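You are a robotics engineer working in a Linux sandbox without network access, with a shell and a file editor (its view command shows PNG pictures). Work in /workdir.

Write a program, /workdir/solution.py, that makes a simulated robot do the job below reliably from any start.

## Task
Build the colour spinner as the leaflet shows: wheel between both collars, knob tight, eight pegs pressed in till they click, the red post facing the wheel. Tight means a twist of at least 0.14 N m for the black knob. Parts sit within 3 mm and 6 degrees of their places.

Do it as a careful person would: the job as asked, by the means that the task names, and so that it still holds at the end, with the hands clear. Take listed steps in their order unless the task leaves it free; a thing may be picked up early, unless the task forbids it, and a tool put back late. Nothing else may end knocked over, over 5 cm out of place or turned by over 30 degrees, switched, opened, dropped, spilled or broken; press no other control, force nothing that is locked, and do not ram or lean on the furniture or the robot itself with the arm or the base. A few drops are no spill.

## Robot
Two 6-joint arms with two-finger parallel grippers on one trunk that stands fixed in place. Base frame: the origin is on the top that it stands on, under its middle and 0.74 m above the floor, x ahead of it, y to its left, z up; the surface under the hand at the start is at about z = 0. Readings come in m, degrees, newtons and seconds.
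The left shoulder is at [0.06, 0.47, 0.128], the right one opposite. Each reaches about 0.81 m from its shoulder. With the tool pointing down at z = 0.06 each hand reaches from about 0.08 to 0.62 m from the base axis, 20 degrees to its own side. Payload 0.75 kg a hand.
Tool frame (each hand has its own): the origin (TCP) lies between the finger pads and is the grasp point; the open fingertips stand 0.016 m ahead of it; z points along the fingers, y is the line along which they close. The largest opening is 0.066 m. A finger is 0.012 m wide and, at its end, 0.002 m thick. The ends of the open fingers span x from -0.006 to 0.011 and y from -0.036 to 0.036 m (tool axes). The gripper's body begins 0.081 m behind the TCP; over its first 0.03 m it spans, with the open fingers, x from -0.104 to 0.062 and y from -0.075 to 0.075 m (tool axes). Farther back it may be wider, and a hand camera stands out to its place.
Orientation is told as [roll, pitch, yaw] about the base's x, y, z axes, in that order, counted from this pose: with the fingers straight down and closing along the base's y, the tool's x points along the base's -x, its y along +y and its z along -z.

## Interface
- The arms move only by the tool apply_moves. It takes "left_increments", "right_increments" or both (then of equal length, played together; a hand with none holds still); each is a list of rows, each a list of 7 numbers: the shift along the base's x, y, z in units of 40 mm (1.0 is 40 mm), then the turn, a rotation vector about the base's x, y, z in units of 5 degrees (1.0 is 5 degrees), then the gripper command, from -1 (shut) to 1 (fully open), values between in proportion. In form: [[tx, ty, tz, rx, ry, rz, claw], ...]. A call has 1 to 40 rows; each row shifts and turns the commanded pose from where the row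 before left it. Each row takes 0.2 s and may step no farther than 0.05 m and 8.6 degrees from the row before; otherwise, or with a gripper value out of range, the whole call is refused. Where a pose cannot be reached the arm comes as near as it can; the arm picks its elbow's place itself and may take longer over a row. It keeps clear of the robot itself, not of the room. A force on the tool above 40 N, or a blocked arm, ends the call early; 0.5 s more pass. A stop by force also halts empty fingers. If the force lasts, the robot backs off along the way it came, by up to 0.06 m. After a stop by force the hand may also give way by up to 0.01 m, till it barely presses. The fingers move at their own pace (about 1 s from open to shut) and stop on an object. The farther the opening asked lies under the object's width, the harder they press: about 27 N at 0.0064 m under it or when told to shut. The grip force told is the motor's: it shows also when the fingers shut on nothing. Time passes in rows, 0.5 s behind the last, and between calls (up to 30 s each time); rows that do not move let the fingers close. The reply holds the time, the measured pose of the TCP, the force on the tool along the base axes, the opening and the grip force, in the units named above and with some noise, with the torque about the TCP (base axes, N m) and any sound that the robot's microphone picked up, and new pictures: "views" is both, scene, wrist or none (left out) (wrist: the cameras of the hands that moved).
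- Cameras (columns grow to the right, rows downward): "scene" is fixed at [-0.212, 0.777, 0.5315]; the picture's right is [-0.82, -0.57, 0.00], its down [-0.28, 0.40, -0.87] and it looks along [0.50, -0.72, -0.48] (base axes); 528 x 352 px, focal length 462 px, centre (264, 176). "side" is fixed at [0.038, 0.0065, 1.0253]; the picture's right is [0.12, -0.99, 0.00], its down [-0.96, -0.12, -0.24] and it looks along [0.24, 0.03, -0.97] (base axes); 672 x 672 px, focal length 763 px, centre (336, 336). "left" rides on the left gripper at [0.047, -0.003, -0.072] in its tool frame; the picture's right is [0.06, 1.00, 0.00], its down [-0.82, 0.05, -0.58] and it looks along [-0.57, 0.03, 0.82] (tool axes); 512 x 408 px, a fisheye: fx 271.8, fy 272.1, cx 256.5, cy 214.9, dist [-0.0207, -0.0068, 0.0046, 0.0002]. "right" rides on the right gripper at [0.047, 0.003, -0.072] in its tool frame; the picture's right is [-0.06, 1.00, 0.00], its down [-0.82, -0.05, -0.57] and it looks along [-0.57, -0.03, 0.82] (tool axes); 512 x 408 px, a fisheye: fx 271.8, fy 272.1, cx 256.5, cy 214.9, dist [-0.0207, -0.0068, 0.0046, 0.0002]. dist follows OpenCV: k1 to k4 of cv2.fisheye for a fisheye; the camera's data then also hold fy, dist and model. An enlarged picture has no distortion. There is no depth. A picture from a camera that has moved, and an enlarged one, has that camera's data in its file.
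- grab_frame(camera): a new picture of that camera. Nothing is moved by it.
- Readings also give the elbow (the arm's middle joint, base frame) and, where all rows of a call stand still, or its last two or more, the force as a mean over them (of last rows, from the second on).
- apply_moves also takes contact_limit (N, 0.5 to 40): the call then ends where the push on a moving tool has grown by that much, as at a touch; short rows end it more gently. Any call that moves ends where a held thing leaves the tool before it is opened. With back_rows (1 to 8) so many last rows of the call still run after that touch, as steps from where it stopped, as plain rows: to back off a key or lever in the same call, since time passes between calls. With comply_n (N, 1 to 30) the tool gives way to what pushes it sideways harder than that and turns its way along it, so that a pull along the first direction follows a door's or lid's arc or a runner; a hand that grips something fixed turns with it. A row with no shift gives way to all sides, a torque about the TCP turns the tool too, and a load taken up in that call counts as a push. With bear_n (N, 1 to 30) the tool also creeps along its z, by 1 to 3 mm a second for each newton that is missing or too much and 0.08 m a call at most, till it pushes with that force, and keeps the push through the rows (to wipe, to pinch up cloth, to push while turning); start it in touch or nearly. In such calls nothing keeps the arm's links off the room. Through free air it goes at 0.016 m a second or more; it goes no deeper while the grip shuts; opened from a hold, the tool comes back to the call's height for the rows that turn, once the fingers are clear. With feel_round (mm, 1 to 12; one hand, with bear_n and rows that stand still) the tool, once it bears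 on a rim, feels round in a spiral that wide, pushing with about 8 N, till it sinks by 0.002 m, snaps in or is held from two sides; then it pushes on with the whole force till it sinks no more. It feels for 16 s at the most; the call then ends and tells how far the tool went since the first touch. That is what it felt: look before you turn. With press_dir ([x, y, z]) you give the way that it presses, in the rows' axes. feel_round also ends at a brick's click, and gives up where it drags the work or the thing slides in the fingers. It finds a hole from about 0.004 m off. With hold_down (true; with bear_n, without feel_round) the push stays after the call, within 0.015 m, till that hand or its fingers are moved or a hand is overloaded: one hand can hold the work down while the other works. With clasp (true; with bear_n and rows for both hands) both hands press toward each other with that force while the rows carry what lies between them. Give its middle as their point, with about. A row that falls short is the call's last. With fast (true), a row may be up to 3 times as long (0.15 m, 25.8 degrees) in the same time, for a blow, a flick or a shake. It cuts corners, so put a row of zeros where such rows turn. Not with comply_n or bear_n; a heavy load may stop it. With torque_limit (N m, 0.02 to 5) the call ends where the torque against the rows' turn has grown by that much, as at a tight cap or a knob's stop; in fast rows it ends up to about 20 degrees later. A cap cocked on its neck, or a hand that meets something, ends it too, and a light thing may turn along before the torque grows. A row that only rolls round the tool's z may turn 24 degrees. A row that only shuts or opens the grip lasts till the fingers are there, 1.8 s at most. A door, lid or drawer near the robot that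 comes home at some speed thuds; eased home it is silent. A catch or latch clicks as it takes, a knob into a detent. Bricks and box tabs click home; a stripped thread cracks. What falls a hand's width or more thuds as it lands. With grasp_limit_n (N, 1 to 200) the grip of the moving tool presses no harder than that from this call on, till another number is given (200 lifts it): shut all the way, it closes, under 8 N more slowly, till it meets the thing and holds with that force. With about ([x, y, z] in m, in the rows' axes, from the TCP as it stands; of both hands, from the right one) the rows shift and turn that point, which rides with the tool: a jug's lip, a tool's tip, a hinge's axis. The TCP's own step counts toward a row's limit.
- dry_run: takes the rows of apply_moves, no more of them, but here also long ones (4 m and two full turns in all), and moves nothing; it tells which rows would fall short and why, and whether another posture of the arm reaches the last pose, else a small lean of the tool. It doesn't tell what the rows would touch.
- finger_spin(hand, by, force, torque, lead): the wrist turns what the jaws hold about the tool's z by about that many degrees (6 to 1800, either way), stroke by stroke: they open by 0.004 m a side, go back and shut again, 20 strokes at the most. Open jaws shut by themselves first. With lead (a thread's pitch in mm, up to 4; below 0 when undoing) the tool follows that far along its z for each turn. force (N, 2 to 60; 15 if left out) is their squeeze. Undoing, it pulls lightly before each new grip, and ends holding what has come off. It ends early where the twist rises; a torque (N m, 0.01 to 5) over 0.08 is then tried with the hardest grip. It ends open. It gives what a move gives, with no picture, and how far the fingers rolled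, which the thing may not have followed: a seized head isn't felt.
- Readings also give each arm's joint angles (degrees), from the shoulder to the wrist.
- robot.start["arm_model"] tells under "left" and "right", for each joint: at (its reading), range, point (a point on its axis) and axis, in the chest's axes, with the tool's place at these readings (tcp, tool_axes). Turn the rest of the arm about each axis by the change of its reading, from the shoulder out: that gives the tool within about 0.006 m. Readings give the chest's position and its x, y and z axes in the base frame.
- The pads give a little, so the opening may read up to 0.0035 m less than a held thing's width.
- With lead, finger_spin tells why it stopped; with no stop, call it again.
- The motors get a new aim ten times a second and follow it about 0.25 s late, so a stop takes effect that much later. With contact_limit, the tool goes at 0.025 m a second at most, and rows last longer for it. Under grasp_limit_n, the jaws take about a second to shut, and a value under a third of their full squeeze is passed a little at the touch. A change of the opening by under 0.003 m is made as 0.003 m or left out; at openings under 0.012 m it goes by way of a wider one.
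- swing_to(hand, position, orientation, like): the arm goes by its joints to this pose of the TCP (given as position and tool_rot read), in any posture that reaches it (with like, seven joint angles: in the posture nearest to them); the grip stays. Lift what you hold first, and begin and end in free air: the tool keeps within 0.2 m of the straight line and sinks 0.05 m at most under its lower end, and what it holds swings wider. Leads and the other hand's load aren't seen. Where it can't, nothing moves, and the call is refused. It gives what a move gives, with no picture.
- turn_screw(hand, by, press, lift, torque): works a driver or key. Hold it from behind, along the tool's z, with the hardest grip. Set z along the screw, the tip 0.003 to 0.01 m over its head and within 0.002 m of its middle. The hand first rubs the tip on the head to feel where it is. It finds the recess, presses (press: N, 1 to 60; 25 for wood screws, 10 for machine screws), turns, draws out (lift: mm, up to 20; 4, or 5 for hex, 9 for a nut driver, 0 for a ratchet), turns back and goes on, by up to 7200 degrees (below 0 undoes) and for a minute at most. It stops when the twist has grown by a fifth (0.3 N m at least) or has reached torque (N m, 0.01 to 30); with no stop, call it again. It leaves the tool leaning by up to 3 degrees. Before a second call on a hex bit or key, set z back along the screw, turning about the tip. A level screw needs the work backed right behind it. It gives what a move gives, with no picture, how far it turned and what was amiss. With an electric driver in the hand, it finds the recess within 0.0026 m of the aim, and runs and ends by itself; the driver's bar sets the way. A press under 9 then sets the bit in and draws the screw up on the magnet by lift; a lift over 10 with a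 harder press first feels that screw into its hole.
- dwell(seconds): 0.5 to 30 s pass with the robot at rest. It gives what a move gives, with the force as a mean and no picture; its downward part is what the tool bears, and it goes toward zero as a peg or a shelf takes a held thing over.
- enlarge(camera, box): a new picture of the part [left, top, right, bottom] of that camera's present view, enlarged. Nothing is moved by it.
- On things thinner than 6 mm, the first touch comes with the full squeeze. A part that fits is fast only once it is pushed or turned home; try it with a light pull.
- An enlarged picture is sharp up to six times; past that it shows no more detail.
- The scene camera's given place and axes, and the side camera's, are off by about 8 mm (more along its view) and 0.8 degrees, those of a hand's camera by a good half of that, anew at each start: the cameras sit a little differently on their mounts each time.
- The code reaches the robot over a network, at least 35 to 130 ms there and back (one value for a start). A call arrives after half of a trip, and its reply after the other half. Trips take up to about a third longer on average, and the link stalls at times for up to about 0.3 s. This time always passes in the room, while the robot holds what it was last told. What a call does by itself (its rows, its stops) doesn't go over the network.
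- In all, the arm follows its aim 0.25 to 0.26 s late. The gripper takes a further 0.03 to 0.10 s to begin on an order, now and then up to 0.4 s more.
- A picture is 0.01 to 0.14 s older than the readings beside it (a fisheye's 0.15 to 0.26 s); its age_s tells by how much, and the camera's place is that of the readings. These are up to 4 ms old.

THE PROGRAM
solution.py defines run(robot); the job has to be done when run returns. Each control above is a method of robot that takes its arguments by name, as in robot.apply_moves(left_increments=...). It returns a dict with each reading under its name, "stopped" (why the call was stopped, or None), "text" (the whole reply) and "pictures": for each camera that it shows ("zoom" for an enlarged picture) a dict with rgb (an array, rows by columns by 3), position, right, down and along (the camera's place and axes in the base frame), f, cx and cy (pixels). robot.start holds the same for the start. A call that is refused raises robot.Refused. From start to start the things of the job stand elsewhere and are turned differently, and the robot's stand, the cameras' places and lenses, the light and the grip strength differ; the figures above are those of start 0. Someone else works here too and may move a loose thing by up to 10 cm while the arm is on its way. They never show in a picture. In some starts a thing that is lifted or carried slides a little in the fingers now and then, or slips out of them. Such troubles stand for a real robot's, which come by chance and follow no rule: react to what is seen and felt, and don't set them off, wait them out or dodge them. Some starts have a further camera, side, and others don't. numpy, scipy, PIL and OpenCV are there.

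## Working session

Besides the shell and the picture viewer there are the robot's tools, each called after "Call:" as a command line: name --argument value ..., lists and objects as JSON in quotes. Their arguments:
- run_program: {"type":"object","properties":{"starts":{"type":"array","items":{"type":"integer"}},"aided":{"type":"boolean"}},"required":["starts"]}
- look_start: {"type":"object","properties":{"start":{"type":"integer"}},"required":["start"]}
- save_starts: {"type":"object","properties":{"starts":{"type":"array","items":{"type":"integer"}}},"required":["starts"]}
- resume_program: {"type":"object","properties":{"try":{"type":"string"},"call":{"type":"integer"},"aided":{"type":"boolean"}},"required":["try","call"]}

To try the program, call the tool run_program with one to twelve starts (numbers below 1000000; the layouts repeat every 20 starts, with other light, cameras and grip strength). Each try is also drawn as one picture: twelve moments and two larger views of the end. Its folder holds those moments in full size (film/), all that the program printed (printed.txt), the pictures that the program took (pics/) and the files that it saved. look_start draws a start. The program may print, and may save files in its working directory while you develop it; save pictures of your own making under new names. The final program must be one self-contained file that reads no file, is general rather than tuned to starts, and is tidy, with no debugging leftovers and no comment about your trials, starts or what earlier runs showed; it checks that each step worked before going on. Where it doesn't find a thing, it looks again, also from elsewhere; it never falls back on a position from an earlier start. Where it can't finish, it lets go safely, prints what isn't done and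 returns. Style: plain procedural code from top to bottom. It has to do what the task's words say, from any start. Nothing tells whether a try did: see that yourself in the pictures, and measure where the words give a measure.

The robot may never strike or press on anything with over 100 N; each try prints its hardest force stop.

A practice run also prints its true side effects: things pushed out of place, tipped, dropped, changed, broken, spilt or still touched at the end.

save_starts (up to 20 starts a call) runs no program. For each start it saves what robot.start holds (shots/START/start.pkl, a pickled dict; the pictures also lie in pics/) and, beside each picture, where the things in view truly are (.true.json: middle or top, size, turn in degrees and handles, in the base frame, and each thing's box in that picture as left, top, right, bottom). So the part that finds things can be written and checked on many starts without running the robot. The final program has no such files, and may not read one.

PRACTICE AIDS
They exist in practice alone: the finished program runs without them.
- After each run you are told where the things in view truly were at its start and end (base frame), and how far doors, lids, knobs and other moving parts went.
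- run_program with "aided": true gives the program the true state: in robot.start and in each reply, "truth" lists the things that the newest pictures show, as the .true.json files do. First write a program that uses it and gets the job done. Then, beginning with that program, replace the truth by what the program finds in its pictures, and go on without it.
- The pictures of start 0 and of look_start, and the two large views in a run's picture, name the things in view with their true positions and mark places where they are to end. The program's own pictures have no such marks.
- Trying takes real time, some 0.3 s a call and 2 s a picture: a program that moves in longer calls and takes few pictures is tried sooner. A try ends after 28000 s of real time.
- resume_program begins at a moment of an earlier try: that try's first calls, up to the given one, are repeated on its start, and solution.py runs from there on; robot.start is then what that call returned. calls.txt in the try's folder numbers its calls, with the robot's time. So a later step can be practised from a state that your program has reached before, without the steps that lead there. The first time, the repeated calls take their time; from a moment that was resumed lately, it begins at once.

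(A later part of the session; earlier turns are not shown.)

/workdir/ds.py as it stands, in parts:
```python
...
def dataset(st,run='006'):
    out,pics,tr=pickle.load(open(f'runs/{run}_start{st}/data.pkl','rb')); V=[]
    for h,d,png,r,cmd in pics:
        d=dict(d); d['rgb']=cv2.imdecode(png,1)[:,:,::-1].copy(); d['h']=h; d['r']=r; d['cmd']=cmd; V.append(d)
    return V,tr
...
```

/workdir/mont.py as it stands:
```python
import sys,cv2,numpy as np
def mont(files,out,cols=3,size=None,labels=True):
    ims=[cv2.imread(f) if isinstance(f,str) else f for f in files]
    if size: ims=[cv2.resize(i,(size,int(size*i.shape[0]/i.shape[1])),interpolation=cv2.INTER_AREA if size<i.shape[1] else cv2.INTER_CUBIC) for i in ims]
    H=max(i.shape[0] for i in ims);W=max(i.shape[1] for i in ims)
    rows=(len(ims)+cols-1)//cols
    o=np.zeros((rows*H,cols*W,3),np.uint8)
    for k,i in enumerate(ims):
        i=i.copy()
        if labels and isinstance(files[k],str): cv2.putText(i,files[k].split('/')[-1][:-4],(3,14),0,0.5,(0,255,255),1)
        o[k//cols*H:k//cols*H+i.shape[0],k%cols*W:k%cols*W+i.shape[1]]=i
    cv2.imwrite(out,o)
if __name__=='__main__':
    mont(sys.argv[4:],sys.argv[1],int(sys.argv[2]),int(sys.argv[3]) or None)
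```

View /workdir/v/f0.png

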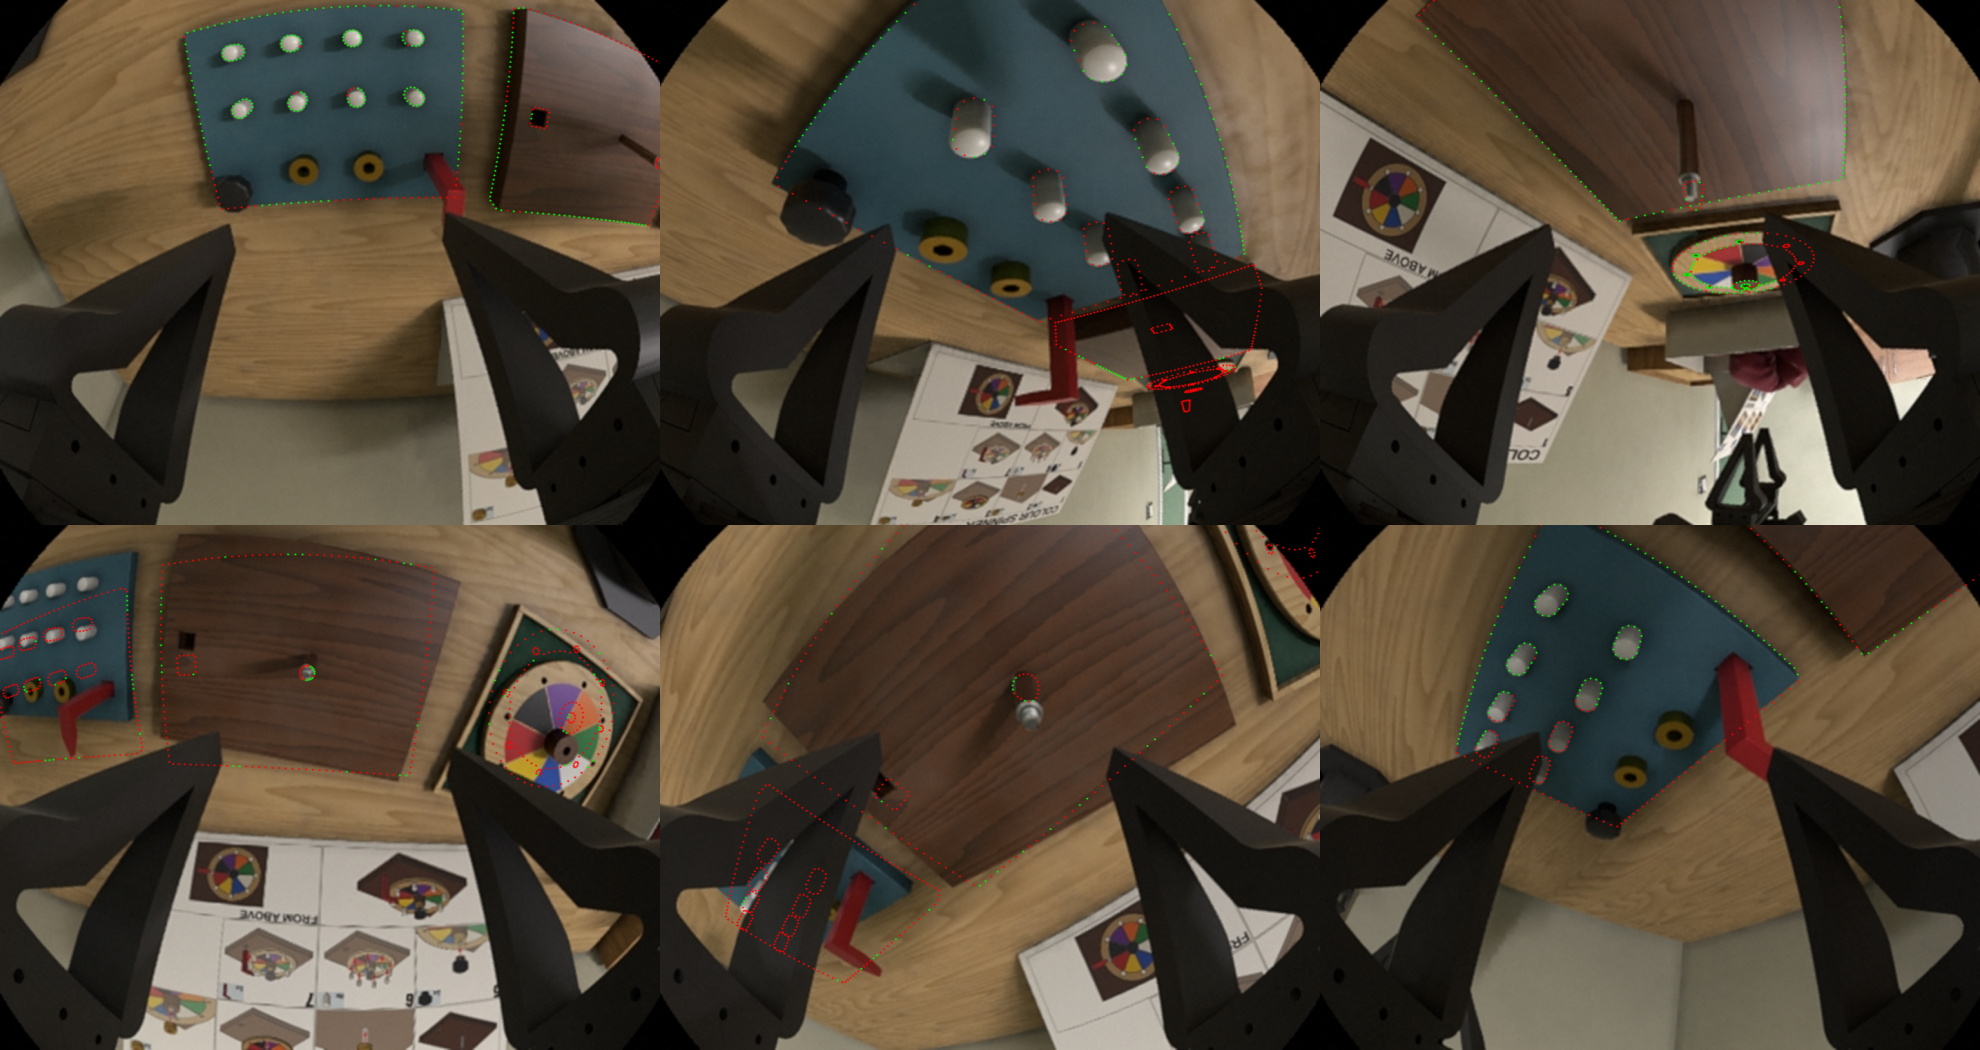

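```bash
cd /workdir && ls && cat explib.py && cat kin.py && cat off.py && cat ds.py
```

```text
ds.py
explib.py
fit0.py
kin.py
mont.py
off.py
pics
runs
shots
solution.py
start0
t1.py
t2.py
v
import numpy as np, cv2, pickle, time, os
from scipy.spatial.transform import Rotation as Rot
R0=np.diag([-1.,1,-1])
def rotv(v): return Rot.from_rotvec(v).as_matrix()
def vec(R): return Rot.from_matrix(R).as_rotvec()
def pose(r,h): return np.array(r[h+'_position']), Rot.from_euler('xyz',r[h+'_tool_rot'],degrees=True).as_matrix()@R0
def tool(yaw,lean=0): return rotv([0,0,np.radians(yaw)])@rotv([0,-np.radians(lean),0])@R0
LOG=[]
class X:
    def __init__(s,robot):
        s.robot=robot; s.r=robot.start; s.g={'left':1,'right':1}
        s.cmd={h:pose(robot.start,h) for h in s.g}
    def call(s,name,**k):
        r=getattr(s.robot,name)(**k)
        LOG.append((name,k,{a:b for a,b in r.items()},dict(s.cmd)))
        if 'left_position' in r: s.r=r
        return r
    def step(s,h,d,w=(0,0,0),g=None,sp=0.035,rs=7,hold=0,n=None,**k):
        if g is not None: s.g[h]=g
        d=np.array(d,float); w=np.array(w,float)
        n=n or int(max(1,np.ceil(np.linalg.norm(d)/sp),np.ceil(np.degrees(np.linalg.norm(w))/rs)))
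        rows=[[*map(float,d/n/0.04),*map(float,np.degrees(w)/n/5),s.g[h]]]*n+[[0,0,0,0,0,0,s.g[h]]]*hold
        p,R=s.cmd[h]; s.cmd[h]=(p+d,rotv(w)@R)
        return s.call('apply_moves',**{h+'_increments':rows},**k)
    def go(s,h,p,R,**k):
        p0,R_=s.cmd[h]
        return s.step(h,np.array(p)-p0,vec(R@R_.T),**k)
    def show(s,h,tag=''):
        p,R=pose(s.r,h); pc,Rc=s.cmd[h]
        print(tag,h[0],'t',s.r['clock'],'p',np.round(p*1000,1),'err',np.round((p-pc)*1000,1),np.round(np.degrees(vec(R@Rc.T)),1),'F',s.r[h+'_contact_force'],'w',s.r[h+'_grip_width'],s.r[h+'_grip_force'],'q',s.r[h+'_joint angles'],s.r['stopped'] or '')
    def save(s):
        pickle.dump(LOG,open('log.pkl','wb'))
def rpy(R): return [float(v) for v in Rot.from_matrix(R@R0.T).as_euler('xyz',degrees=True)]
import numpy as np
from explib import *
L1=np.hypot(0.3,0.05955); A1=np.arctan2(0.05955,0.3); L2=0.3; L3=0.1997
SH={'left':np.array([0.06,0.47,0.128]),'right':np.array([0.06,-0.47,0.128])}
def Rx(a): return rotv([a,0,0])
def Ry(a): return rotv([0,a,0])
def Rz(a): return rotv([0,0,a])
RT=np.array([[0,0,1],[0,1,0],[-1,0,0.]])  # tool axes in the last link's frame
def fk(h,q):
    a=Rz(q[0]); e=SH[h]+a@Ry(q[1])@[0.05955,0,0.3]
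    f=a@Ry(q[1]+q[2]-np.pi/2); w=e+f[:,0]*L2
    R=f@Rx(q[3])@Ry(q[4])@Rx(q[5])@RT
    return w+R[:,2]*L3,R
def ik(h,p,R):
    w=p-R[:,2]*L3-SH[h]; q0=np.arctan2(w[1],w[0]); r=np.hypot(w[0],w[1]); d=np.hypot(r,w[2])
    b=np.arccos(np.clip((L1*L1+d*d-L2*L2)/(2*L1*d),-1,1)); c=np.arccos(np.clip((d*d-L1*L1-L2*L2)/(2*L1*L2),-1,1))
    q1=np.arctan2(r,w[2])-b-A1; q2=c+A1
    M=(Rz(q0)@Ry(q1+q2-np.pi/2)).T@R@RT.T
    q4=np.arccos(np.clip(M[0,0],-1,1)); q3=np.arctan2(M[1,0],-M[2,0]); q5=np.arctan2(M[0,1],M[0,2])
    return np.array([q0,q1,q2,q3,q4,q5])
import json,cv2,numpy as np
from explib import *
np.set_printoptions(precision=2,suppress=True,linewidth=200)
def load(f):
    d=json.load(open(f+'.json')); d['rgb']=cv2.imread(f+'.png')[:,:,::-1].copy(); return d
def campose(d):
    R=np.array([d['right'],d['down'],d['along']],float).T
    u,s,vt=np.linalg.svd(R); return np.array(d['position'],float),u@vt
def proj(d,p,R,P):
    c=(np.atleast_2d(P)-p)@R
    if d.get('model')=='fisheye':
        r=np.hypot(c[:,0],c[:,1])+1e-12; t=np.arctan2(r,c[:,2]); k=d['dist']
        s=t*(1+k[0]*t**2+k[1]*t**4+k[2]*t**6+k[3]*t**8)/r
        return np.c_[d['f']*s*c[:,0]+d['cx'],d['fy']*s*c[:,1]+d['cy']]
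    return np.c_[d['f']*c[:,0]/c[:,2]+d['cx']-.5,d['f']*c[:,1]/c[:,2]+d['cy']-.5]
def ray(d,p,R,uv):
    uv=np.atleast_2d(uv).astype(float)
    if d.get('model')=='fisheye':
        x=(uv[:,0]-d['cx'])/d['f'];y=(uv[:,1]-d['cy'])/d['fy'];td=np.hypot(x,y)+1e-12;t=td.copy();k=d['dist']
        for _ in range(8): t=td/(1+k[0]*t**2+k[1]*t**4+k[2]*t**6+k[3]*t**8)
        v=np.c_[np.sin(t)*x/td,np.sin(t)*y/td,np.cos(t)]
    else: v=np.c_[(uv[:,0]+.5-d['cx'])/d['f'],(uv[:,1]+.5-d['cy'])/d['f'],np.ones(len(uv))]
    return v@R.T
def onz(d,p,R,uv,z):
    v=ray(d,p,R,uv); return p+v*((z-p[2])/v[:,2])[:,None]
def crop(f,box,s,gain=1.0):
    im=cv2.imread(f) if isinstance(f,str) else f
    o=cv2.resize(im[box[1]:box[3],box[0]:box[2]],None,fx=s,fy=s,interpolation=cv2.INTER_CUBIC)
    return np.clip(o*float(gain),0,255).astype(np.uint8)
from fit0 import *
from kin import *
from mont import mont
def dataset(st,run='006'):
    out,pics,tr=pickle.load(open(f'runs/{run}_start{st}/data.pkl','rb')); V=[]
    for h,d,png,r,cmd in pics:
        d=dict(d); d['rgb']=cv2.imdecode(png,1)[:,:,::-1].copy(); d['h']=h; d['r']=r; d['cmd']=cmd; V.append(d)
    return V,tr
STS=[0,1,2,3,5,6,9,10,13,16]
```

```bash
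cd /workdir && cat fit0.py && cat t2.py && cat mont.py && cat solution.py | tail -60
```

```text
from off import *
from scipy.optimize import least_squares
def circ(c,r,n=32,a0=0,a1=2*np.pi):
    a=np.linspace(a0,a1,n,endpoint=False)+(a1-a0)/n/2
    return np.c_[c[0]+r*np.cos(a),c[1]+r*np.sin(a),np.full(n,c[2])],np.c_[-np.sin(a),np.cos(a),0*a]
def seg(a,b,n):
    a=np.array(a,float);b=np.array(b,float);t=(np.arange(n)+.5)/n
    return a+t[:,None]*(b-a),np.tile((b-a)/np.linalg.norm(b-a),(n,1))
def hull(P,eye,n):
    v=P-eye; m=v.mean(0); m/=np.linalg.norm(m); e1=np.cross(m,[.3,.5,.1]); e1/=np.linalg.norm(e1); e2=np.cross(m,e1)
    q=np.c_[v@e1,v@e2]/(v@m)[:,None]
    i=cv2.convexHull((q*1000).astype(np.float32),returnPoints=False,clockwise=True)[:,0]
    j=np.roll(i,-1); L=np.linalg.norm(q[j]-q[i],axis=1); s=np.r_[0,np.cumsum(L)]; t=(np.arange(n)+.5)/n*s[-1]
    k=np.searchsorted(s,t)-1; return i[k],j[k],((t-s[k])/L[k])[:,None]
def lathe(prof,n=48):
    a=np.arange(n)*2*np.pi/n
    return np.vstack([np.c_[r*np.cos(a),r*np.sin(a),np.full(n,z)] for z,r in prof])
def measure(img,uv,nr,reach):
    s=np.arange(-reach-1,reach+1.01,.5); t=np.c_[-nr[:,1],nr[:,0]]
    pr=0
    for o in(-1,0,1):
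        g=(uv+o*t)[:,None]+s[None,:,None]*nr[:,None]
        pr=pr+cv2.remap(img,g[...,0].astype(np.float32),g[...,1].astype(np.float32),cv2.INTER_CUBIC,borderMode=cv2.BORDER_REPLICATE)/3
    g=np.linalg.norm(pr[:,4:]-pr[:,:-4],axis=2); s=s[2:-2]
    k=np.clip(np.argmax(g*np.exp(-.5*(s/reach)**2),1),1,len(s)-2); r=np.arange(len(k))
    for _ in range(2): k=np.clip(k+(g[r,k+1]>g[r,k])*1-(g[r,k-1]>g[r,k])*1,1,len(s)-2)
    a,b,c=g[r,k-1],g[r,k],g[r,k+1]
    off=s[k]+.5*np.clip(.5*(a-c)/np.minimum(a-2*b+c,-1e-6),-1,1)
    return off,b
def fit(views,model,x0,sig,reaches=(12,8,5,3,2,2),thr=12,draw=None):
    """model(x,i,state)->p,R,P,T"""
    x=np.array(x0,float); x0=x.copy(); sig=np.array(sig,float)
    for reach in reaches:
        M=[]
        for i,d in enumerate(views):
            st={}; p,R,P,T=model(x,i,st); uv=proj(d,p,R,P); t=proj(d,p,R,P+1e-4*T)-uv; t/=np.linalg.norm(t,axis=1)[:,None]+1e-12
            nr=np.c_[t[:,1],-t[:,0]]; img=d['rgb'].astype(np.float32)
            off,b=measure(img,uv,nr,reach); H,W=img.shape[:2]
            ok=(b>thr)&(uv[:,0]>3)&(uv[:,1]>3)&(uv[:,0]<W-4)&(uv[:,1]<H-4)&(abs(off)<reach)
            if 'mask' in d: ok&=d['mask'][np.clip(uv[:,1].astype(int),0,H-1),np.clip(uv[:,0].astype(int),0,W-1)]==0
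            M.append((st,uv+off[:,None]*nr,nr,ok))
        def res(y):
            out=[]
            for i,d in enumerate(views):
                st,tg,nr,ok=M[i]; p,R,P,T=model(x0+y*sig,i,st); out.append((((proj(d,p,R,P)-tg)*nr).sum(1))[ok])
            return np.concatenate(out+[y*.3])
        s=least_squares(res,(x-x0)/sig,loss='cauchy',f_scale=max(.3,reach/6),max_nfev=8); x=x0+s.x*sig
    r=s.fun[:-len(x)]; ims=[]
    for i,d in enumerate(views):
        st,tg,nr,ok=M[i]; p,R,P,T=model(x,i,st); uv=proj(d,p,R,P); S=2 if d.get('model') else 1
        im=cv2.resize(d['rgb'][:,:,::-1],None,fx=S,fy=S,interpolation=cv2.INTER_CUBIC); e=abs(((uv-tg)*nr).sum(1))
        for u,o,ee in zip(uv,ok,e): cv2.circle(im,tuple(int(v) for v in np.clip(((u+.5)*S-.5)*16,-1e5,1e5)),14,(0,255,0) if o and ee<.6 else (0,0,255),-1,cv2.LINE_AA,4)
        ims.append(im)
    return x,(len(r),np.median(abs(r)),np.mean(abs(r)<.6)),ims
def corr(d,y):
    p,R=campose(d); return p+y[:3],rotv(y[3:6])@R
def cat(L): return np.vstack([l[0] for l in L]),np.vstack([l[1] for l in L])
def init_pnp(d,P,uv):
    s=least_squares(lambda y:np.r_[(proj(d,*corr(d,y),P)-uv).ravel(),y[:3]*100,y[3:]*10],np.zeros(6)); return s.x
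from ds import *
import sys
def box(sx,sy,z0,z1): return np.array([[x*sx/2,y*sy/2,z] for x in(-1,1) for y in(-1,1) for z in(z0,z1)])
PEG=lathe([(0,.0065),(.0165,.0065),(.018,.0057),(.0194,.0035),(.02,.0005)],32)
def hl(P,eye,n,st,key):
    if key not in st: st[key]=hull(P,eye,n)
    i,j,t=st[key]; T=P[j]-P[i]; return P[i]+t*T,T/np.linalg.norm(T,axis=1)[:,None]
def place(P,c,yaw): return P@Rz(yaw).T+np.r_[c[:2],0]
def world(tr):
    W={}
    for t in tr:
        if 'yaw' in t: W.setdefault(t['name'],[]).append(np.r_[t['centre'][:2],np.radians(t['yaw'])])
    if 'peg board' not in W:
        p=W['red marker post'][0]; W['peg board']=[np.r_[p[:2]+[-.068,-.087],-np.pi/2]]
    return np.r_[W['peg board'][0],W['spindle base'][0],W['colour wheel'][0]]
S0=np.array([.022,-.02,.09,.0175,.0693,.063,.0165,.00345,-.010,-.058,.045])
def scene(w,S,eye,st):
    L=[];K,B,W=w[:3],w[3:6],w[6:9]
    L.append(hl(place(box(.22,.17,0,.014),K,K[2]),eye,120,st,'k'))
    for i in range(8):
        c=place(np.array([[(i%4-1.5)*S[10],S[8+i//4],0]]),K,K[2])[0]+[0,0,.014]
        L.append(hl(PEG+c,eye,16,st,i))
    L.append(hl(place(box(.23,.19,0,S[0]),B,B[2]),eye,140,st,'b'))
    c=place(np.array([[S[1],0,0]]),B,B[2])[0]
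    L.append(hl(lathe([(.079,.005),(.080,.004),(.090,.003),(.091,.002)],24)+c,eye,20,st,'s'))
    q=place(np.array([[S[2]+a*S[3]/2,b*S[3]/2,S[0]] for a,b in((1,1),(-1,1),(-1,-1),(1,-1))]),B,B[2])
    L+=[seg(q[k],q[k-1],4) for k in range(4)]
    c=np.r_[W[:2],S[6]]
    for k in range(8):
        a=W[2]+k*np.pi/4
        L+=[circ(c+S[4]*np.array([np.cos(a),np.sin(a),0]),S[7],8),circ(c,S[5],6,a+.06,a+np.pi/4-.06)]
    L+=[circ(np.r_[W[:2],.038],.016,20),circ(np.r_[W[:2],.038],.0051,10),circ(c-[0,0,.0005],.085,50)]
    return cat(L)
def fmask(d):
    g=cv2.GaussianBlur(d['rgb'].astype(np.float32),(0,0),1.5); mx=g.max(2); mn=g.min(2)
    m=((mx<70)&(mx-mn<.3*mx+4)).astype(np.uint8); m[:135]=0
    m=cv2.morphologyEx(m,cv2.MORPH_OPEN,np.ones((5,5),np.uint8))
    yy,xx=np.mgrid[:408,:512]; m[np.hypot(xx-256.5,yy-214.9)>268]=1
    return cv2.dilate(m,np.ones((9,9),np.uint8))
def toolcorr(d,y):
    p,R=campose(d); return p+R@y[:3],R@rotv(y[3:6])
def coarse(d,w,y,rng):
    g=np.log(cv2.GaussianBlur(d['rgb'].astype(np.float32),(0,0),1)+8)
    F=np.dstack([g[...,2]-g[...,0],2*(g[...,0]+g[...,2]-2*g[...,1]),.4*g[...,1]])
    P,T=scene(w,S0,toolcorr(d,y)[0],{})
    for blur,sp in ((8,1),(5,.45),(3,.2),(2,.08)):
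        b=cv2.GaussianBlur(F,(0,0),blur); gx=cv2.Sobel(b,-1,1,0);gy=cv2.Sobel(b,-1,0,1)
        def sc(y):
            p,R=toolcorr(d,y); uv=proj(d,p,R,P); t=proj(d,p,R,P+1e-4*T)-uv; t/=np.linalg.norm(t,axis=1)[:,None]+1e-12
            ok=(uv[:,0]>0)&(uv[:,1]>0)&(uv[:,0]<511)&(uv[:,1]<407); u=uv[ok].round().astype(int); t=t[ok]
            v=np.linalg.norm(gx[u[:,1],u[:,0]]*t[:,1:]-gy[u[:,1],u[:,0]]*t[:,:1],axis=1)*blur
            return (np.minimum(v,2)*(d['mask'][u[:,1],u[:,0]]==0)).sum()
        mu=y; sd=np.r_[[.005]*3,[.05]*3]*sp
        for it in range(5):
            Y=mu+sd*rng.normal(size=(150,6)); s=np.array([sc(v) for v in Y]); e=Y[np.argsort(-s)[:15]]; mu=e.mean(0); sd=.6*e.std(0)+.4*sd
        y=mu
    return y
if __name__=='__main__':
  rng=np.random.default_rng(0); res={}
  for st in map(int,sys.argv[1:]):
    V,tr=dataset(st); w=world(tr); I=[]; Y=np.zeros((len(V),6))
    for order in (range(13),[18,19,20,21,22,23,24,13,14,15,16,17]):
      y=None
      for i in order:
        d=V[i]; d['mask']=fmask(d)
        y=coarse(d,w,np.zeros(6),rng) if y is None else y0
        def model(x,_,s): p,R=toolcorr(d,x); return (p,R)+scene(w,S0,p,s)
        y,s,ims=fit([d],model,y,[.005]*3+[.04]*3,reaches=(14,10,7,5,3,2),thr=8)
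        if i in(0,18) or s[2]>.6: y0=y
        Y[i]=y; print(st,i,d['h'][0],y[:3]*1000,np.degrees(y[3:]),s[0],'%.2f %.2f'%s[1:]); I.append(ims[0])
    pickle.dump(Y,open(f'v/Y{st}.pkl','wb'))
    mont([I[i] for i in (0,4,10,13,15,19)],f'v/f{st}.png',3,660)
import sys,cv2,numpy as np
def mont(files,out,cols=3,size=None,labels=True):
    ims=[cv2.imread(f) if isinstance(f,str) else f for f in files]
    if size: ims=[cv2.resize(i,(size,int(size*i.shape[0]/i.shape[1])),interpolation=cv2.INTER_AREA if size<i.shape[1] else cv2.INTER_CUBIC) for i in ims]
    H=max(i.shape[0] for i in ims);W=max(i.shape[1] for i in ims)
    rows=(len(ims)+cols-1)//cols
    o=np.zeros((rows*H,cols*W,3),np.uint8)
    for k,i in enumerate(ims):
        i=i.copy()
        if labels and isinstance(files[k],str): cv2.putText(i,files[k].split('/')[-1][:-4],(3,14),0,0.5,(0,255,255),1)
        o[k//cols*H:k//cols*H+i.shape[0],k%cols*W:k%cols*W+i.shape[1]]=i
    cv2.imwrite(out,o)
if __name__=='__main__':
    mont(sys.argv[4:],sys.argv[1],int(sys.argv[2]),int(sys.argv[3]) or None)
def Ry(a): return rotv([0,a,0])
def Rz(a): return rotv([0,0,a])
RT=np.array([[0,0,1],[0,1,0],[-1,0,0.]])  # tool axes in the last link's frame
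def fk(h,q):
    a=Rz(q[0]); e=SH[h]+a@Ry(q[1])@[0.05955,0,0.3]
    f=a@Ry(q[1]+q[2]-np.pi/2); w=e+f[:,0]*L2
    R=f@Rx(q[3])@Ry(q[4])@Rx(q[5])@RT
    return w+R[:,2]*L3,R
def ik(h,p,R):
    w=p-R[:,2]*L3-SH[h]; q0=np.arctan2(w[1],w[0]); r=np.hypot(w[0],w[1]); d=np.hypot(r,w[2])
    b=np.arccos(np.clip((L1*L1+d*d-L2*L2)/(2*L1*d),-1,1)); c=np.arccos(np.clip((d*d-L1*L1-L2*L2)/(2*L1*L2),-1,1))
    q1=np.arctan2(r,w[2])-b-A1; q2=c+A1
    M=(Rz(q0)@Ry(q1+q2-np.pi/2)).T@R@RT.T
    q4=np.arccos(np.clip(M[0,0],-1,1)); q3=np.arctan2(M[1,0],-M[2,0]); q5=np.arctan2(M[0,1],M[0,2])
    return np.array([q0,q1,q2,q3,q4,q5])
def run(robot):
    x=X(robot); rng=np.random.default_rng(1); out=[]; pics=[]
    def play(Q,tag):
        rows={}
        for h in Q:
            rows[h+'_increments']=[]
            for qq in Q[h]:
                p,R=fk(h,qq); p0,R_=x.cmd[h]; x.cmd[h]=(p,R)
                rows[h+'_increments'].append([*map(float,(p-p0)/.04),*map(float,np.degrees(vec(R@R_.T))/5),1])
        x.call('apply_moves',**rows)
        for h in Q: out.append((tag,h,np.array(Q[h]),ik(h,*pose(x.r,h)),x.r[h+'_contact_force'],x.r[h+'_moment']))
    T={'left':([0.28,0.3,0.19],tool(-40,0)),'right':([0.29,0.02,0.18],tool(66,25))}
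    for h in T:
        p,R=T[h]
        r=x.call('swing_to',hand=h,position=p,orientation=rpy(R)); x.cmd[h]=(np.array(p),R)
    q0={h:ik(h,np.array(T[h][0]),T[h][1]) for h in T}
    D=np.radians([.9,1.8,1.5,2.2,1,1])
    for it in range(24):
        s=(1 if it<12 else -1)*np.array([1,1,-1,1,1,1]); d=np.radians(rng.uniform(-.2,.2,6))
        play({h:[q0[h]-s*D]*2+[q0[h]+d+s*D*.4]*2 for h in T},'A')
    s=np.array([1,1,-1,1,1,1]); c=-.4
    for it in range(40):
        c+=.05 if it<24 else -.08
        play({h:[q0[h]+c*s*D] for h in T},'B')
    def shot(h,p,y,l):
        x.go(h,p,tool(y,l),hold=3,views='wrist'); d=x.r['pictures'][h]
        pics.append((h,{k:v for k,v in d.items() if k!='rgb'},cv2.imencode('.png',d['rgb'][:,:,::-1])[1],{k:v for k,v in x.r.items() if k not in('pictures','text')},x.cmd[h])); LOG.clear()
    th={}
    for t in robot.start['truth']: th[t['name']]=np.array(t['centre'])
    B=th['spindle base']; W=th['colour wheel']; K=th['red marker post']+[-.068,-.087,0]
    def az(h,p): return np.degrees(np.arctan2(p[1]-SH[h][1],p[0]-SH[h][0]))
    h='right'
    for d,y,l in [((0,0,.24),0,0),((0,0,.16),0,0),((0,-.05,.11),None,0),((-.05,-.06,.075),None,25),((0,-.06,.075),None,25),((0,-.02,.11),None,30),((.05,-.07,.10),None,20),((0,-.04,.13),90,15),((-.05,0,.13),20,15)]:
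        p=np.r_[K[:2]+d[:2],d[2]]; shot(h,p,az(h,p) if y is None else y,l)
    x.go('left',[W[0],W[1],.22],tool(0))
    for d,y,l in [((0,-.08,.2),None,20),((0,-.04,.15),None,30),((0,0,.14),None,35),((0,-.07,.13),50,25)]:
        p=np.r_[B[:2]+d[:2],d[2]]; shot(h,p,az(h,p) if y is None else y,l)
    x.go(h,[.25,-.25,.2],tool(45))
    h='left'
    for d,y,l in [((0,0,.22),0,0),((0,0,.09),0,0),((0,-.02,.12),-50,0),((0,-.02,.12),40,0),((0,0,.12),-10,25)]:
        p=np.r_[W[:2]+d[:2],d[2]]; shot(h,p,y,l)
    for d,y,l in [((0,.03,.24),0,0),((0,.03,.16),-50,0),((0,0,.135),-50,0),((0,0,.135),0,0),((0,0,.135),-110,0),((0,0,.15),-50,20)]:
        p=np.r_[B[:2]+d[:2],d[2]]; shot(h,p,y,l)
    shot(h,[K[0],-.04,.15],-65,20)
    pickle.dump((out,pics,robot.start['truth']),open('data.pkl','wb'))
```

View /workdir/start0/pics/000_side.png

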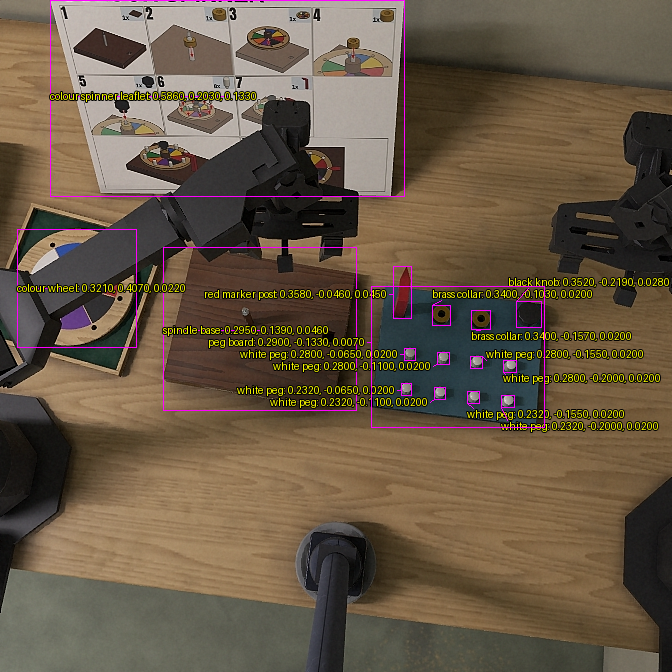

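```bash
cd /workdir && python3 -c "
from ds import *
V,tr=dataset(0)
mont([V[i]['rgb'][:,:,::-1] for i in (0,1,2,3,4,5,9,10,11,13,14,15,18,19,20,24)],'v/a.png',4,450)
for t in tr: print(t)
"
```

```text
{'name': 'spindle base', 'centre': [0.295, 0.139, 0.046], 'size': [0.23, 0.19, 0.091], 'yaw': -93.0, 'tilt': 0, 'foot_top_z': [0.0, 0.091]}
{'name': 'brass collar', 'centre': [0.34, -0.103, 0.02], 'size': [0.024, 0.024, 0.012], 'yaw': -90.0, 'tilt': 0, 'foot_top_z': [0.014, 0.026]}
{'name': 'colour wheel', 'centre': [0.321, 0.407, 0.022], 'size': [0.17, 0.17, 0.032], 'yaw': -99.0, 'tilt': 0, 'foot_top_z': [0.006, 0.038]}
{'name': 'brass collar', 'centre': [0.34, -0.157, 0.02], 'size': [0.024, 0.024, 0.012], 'yaw': -90.0, 'tilt': 0, 'foot_top_z': [0.014, 0.026]}
{'name': 'red marker post', 'centre': [0.358, -0.046, 0.045], 'size': [0.049, 0.014, 0.082], 'yaw': -180.0, 'tilt': 0, 'foot_top_z': [0.004, 0.086]}
{'name': 'black knob', 'centre': [0.352, -0.219, 0.028], 'size': [0.032, 0.032, 0.027], 'yaw': -45.0, 'tilt': 0, 'foot_top_z': [0.014, 0.041]}
{'name': 'white peg', 'centre': [0.28, -0.065, 0.02], 'size': [0.013, 0.013, 0.028], 'yaw': -90.0, 'tilt': 0, 'foot_top_z': [0.006, 0.034]}
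{'name': 'white peg', 'centre': [0.28, -0.11, 0.02], 'size': [0.013, 0.013, 0.028], 'yaw': -90.0, 'tilt': 0, 'foot_top_z': [0.006, 0.034]}
{'name': 'white peg', 'centre': [0.28, -0.155, 0.02], 'size': [0.013, 0.013, 0.028], 'yaw': -90.0, 'tilt': 0, 'foot_top_z': [0.006, 0.034]}
{'name': 'white peg', 'centre': [0.28, -0.2, 0.02], 'size': [0.013, 0.013, 0.028], 'yaw': -90.0, 'tilt': 0, 'foot_top_z': [0.006, 0.034]}
{'name': 'white peg', 'centre': [0.232, -0.065, 0.02], 'size': [0.013, 0.013, 0.028], 'yaw': -90.0, 'tilt': 0, 'foot_top_z': [0.006, 0.034]}
{'name': 'white peg', 'centre': [0.232, -0.11, 0.02], 'size': [0.013, 0.013, 0.028], 'yaw': -90.0, 'tilt': 0, 'foot_top_z': [0.006, 0.034]}
{'name': 'white peg', 'centre': [0.232, -0.155, 0.02], 'size': [0.013, 0.013, 0.028], 'yaw': -90.0, 'tilt': 0, 'foot_top_z': [0.006, 0.034]}
{'name': 'white peg', 'centre': [0.232, -0.2, 0.02], 'size': [0.013, 0.013, 0.028], 'yaw': -90.0, 'tilt': 0, 'foot_top_z': [0.006, 0.034]}
{'name': 'peg board', 'centre': [0.29, -0.133, 0.007], 'size': [0.22, 0.17, 0.014], 'yaw': -90.0, 'tilt': 0, 'foot_top_z': [0.0, 0.014]}
{'name': 'colour spinner leaflet', 'centre': [0.586, 0.203, 0.133], 'size': [0.42, 0.193, 0.265], 'yaw': -84.0, 'tilt': 0, 'foot_top_z': [0.0, 0.265]}
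```

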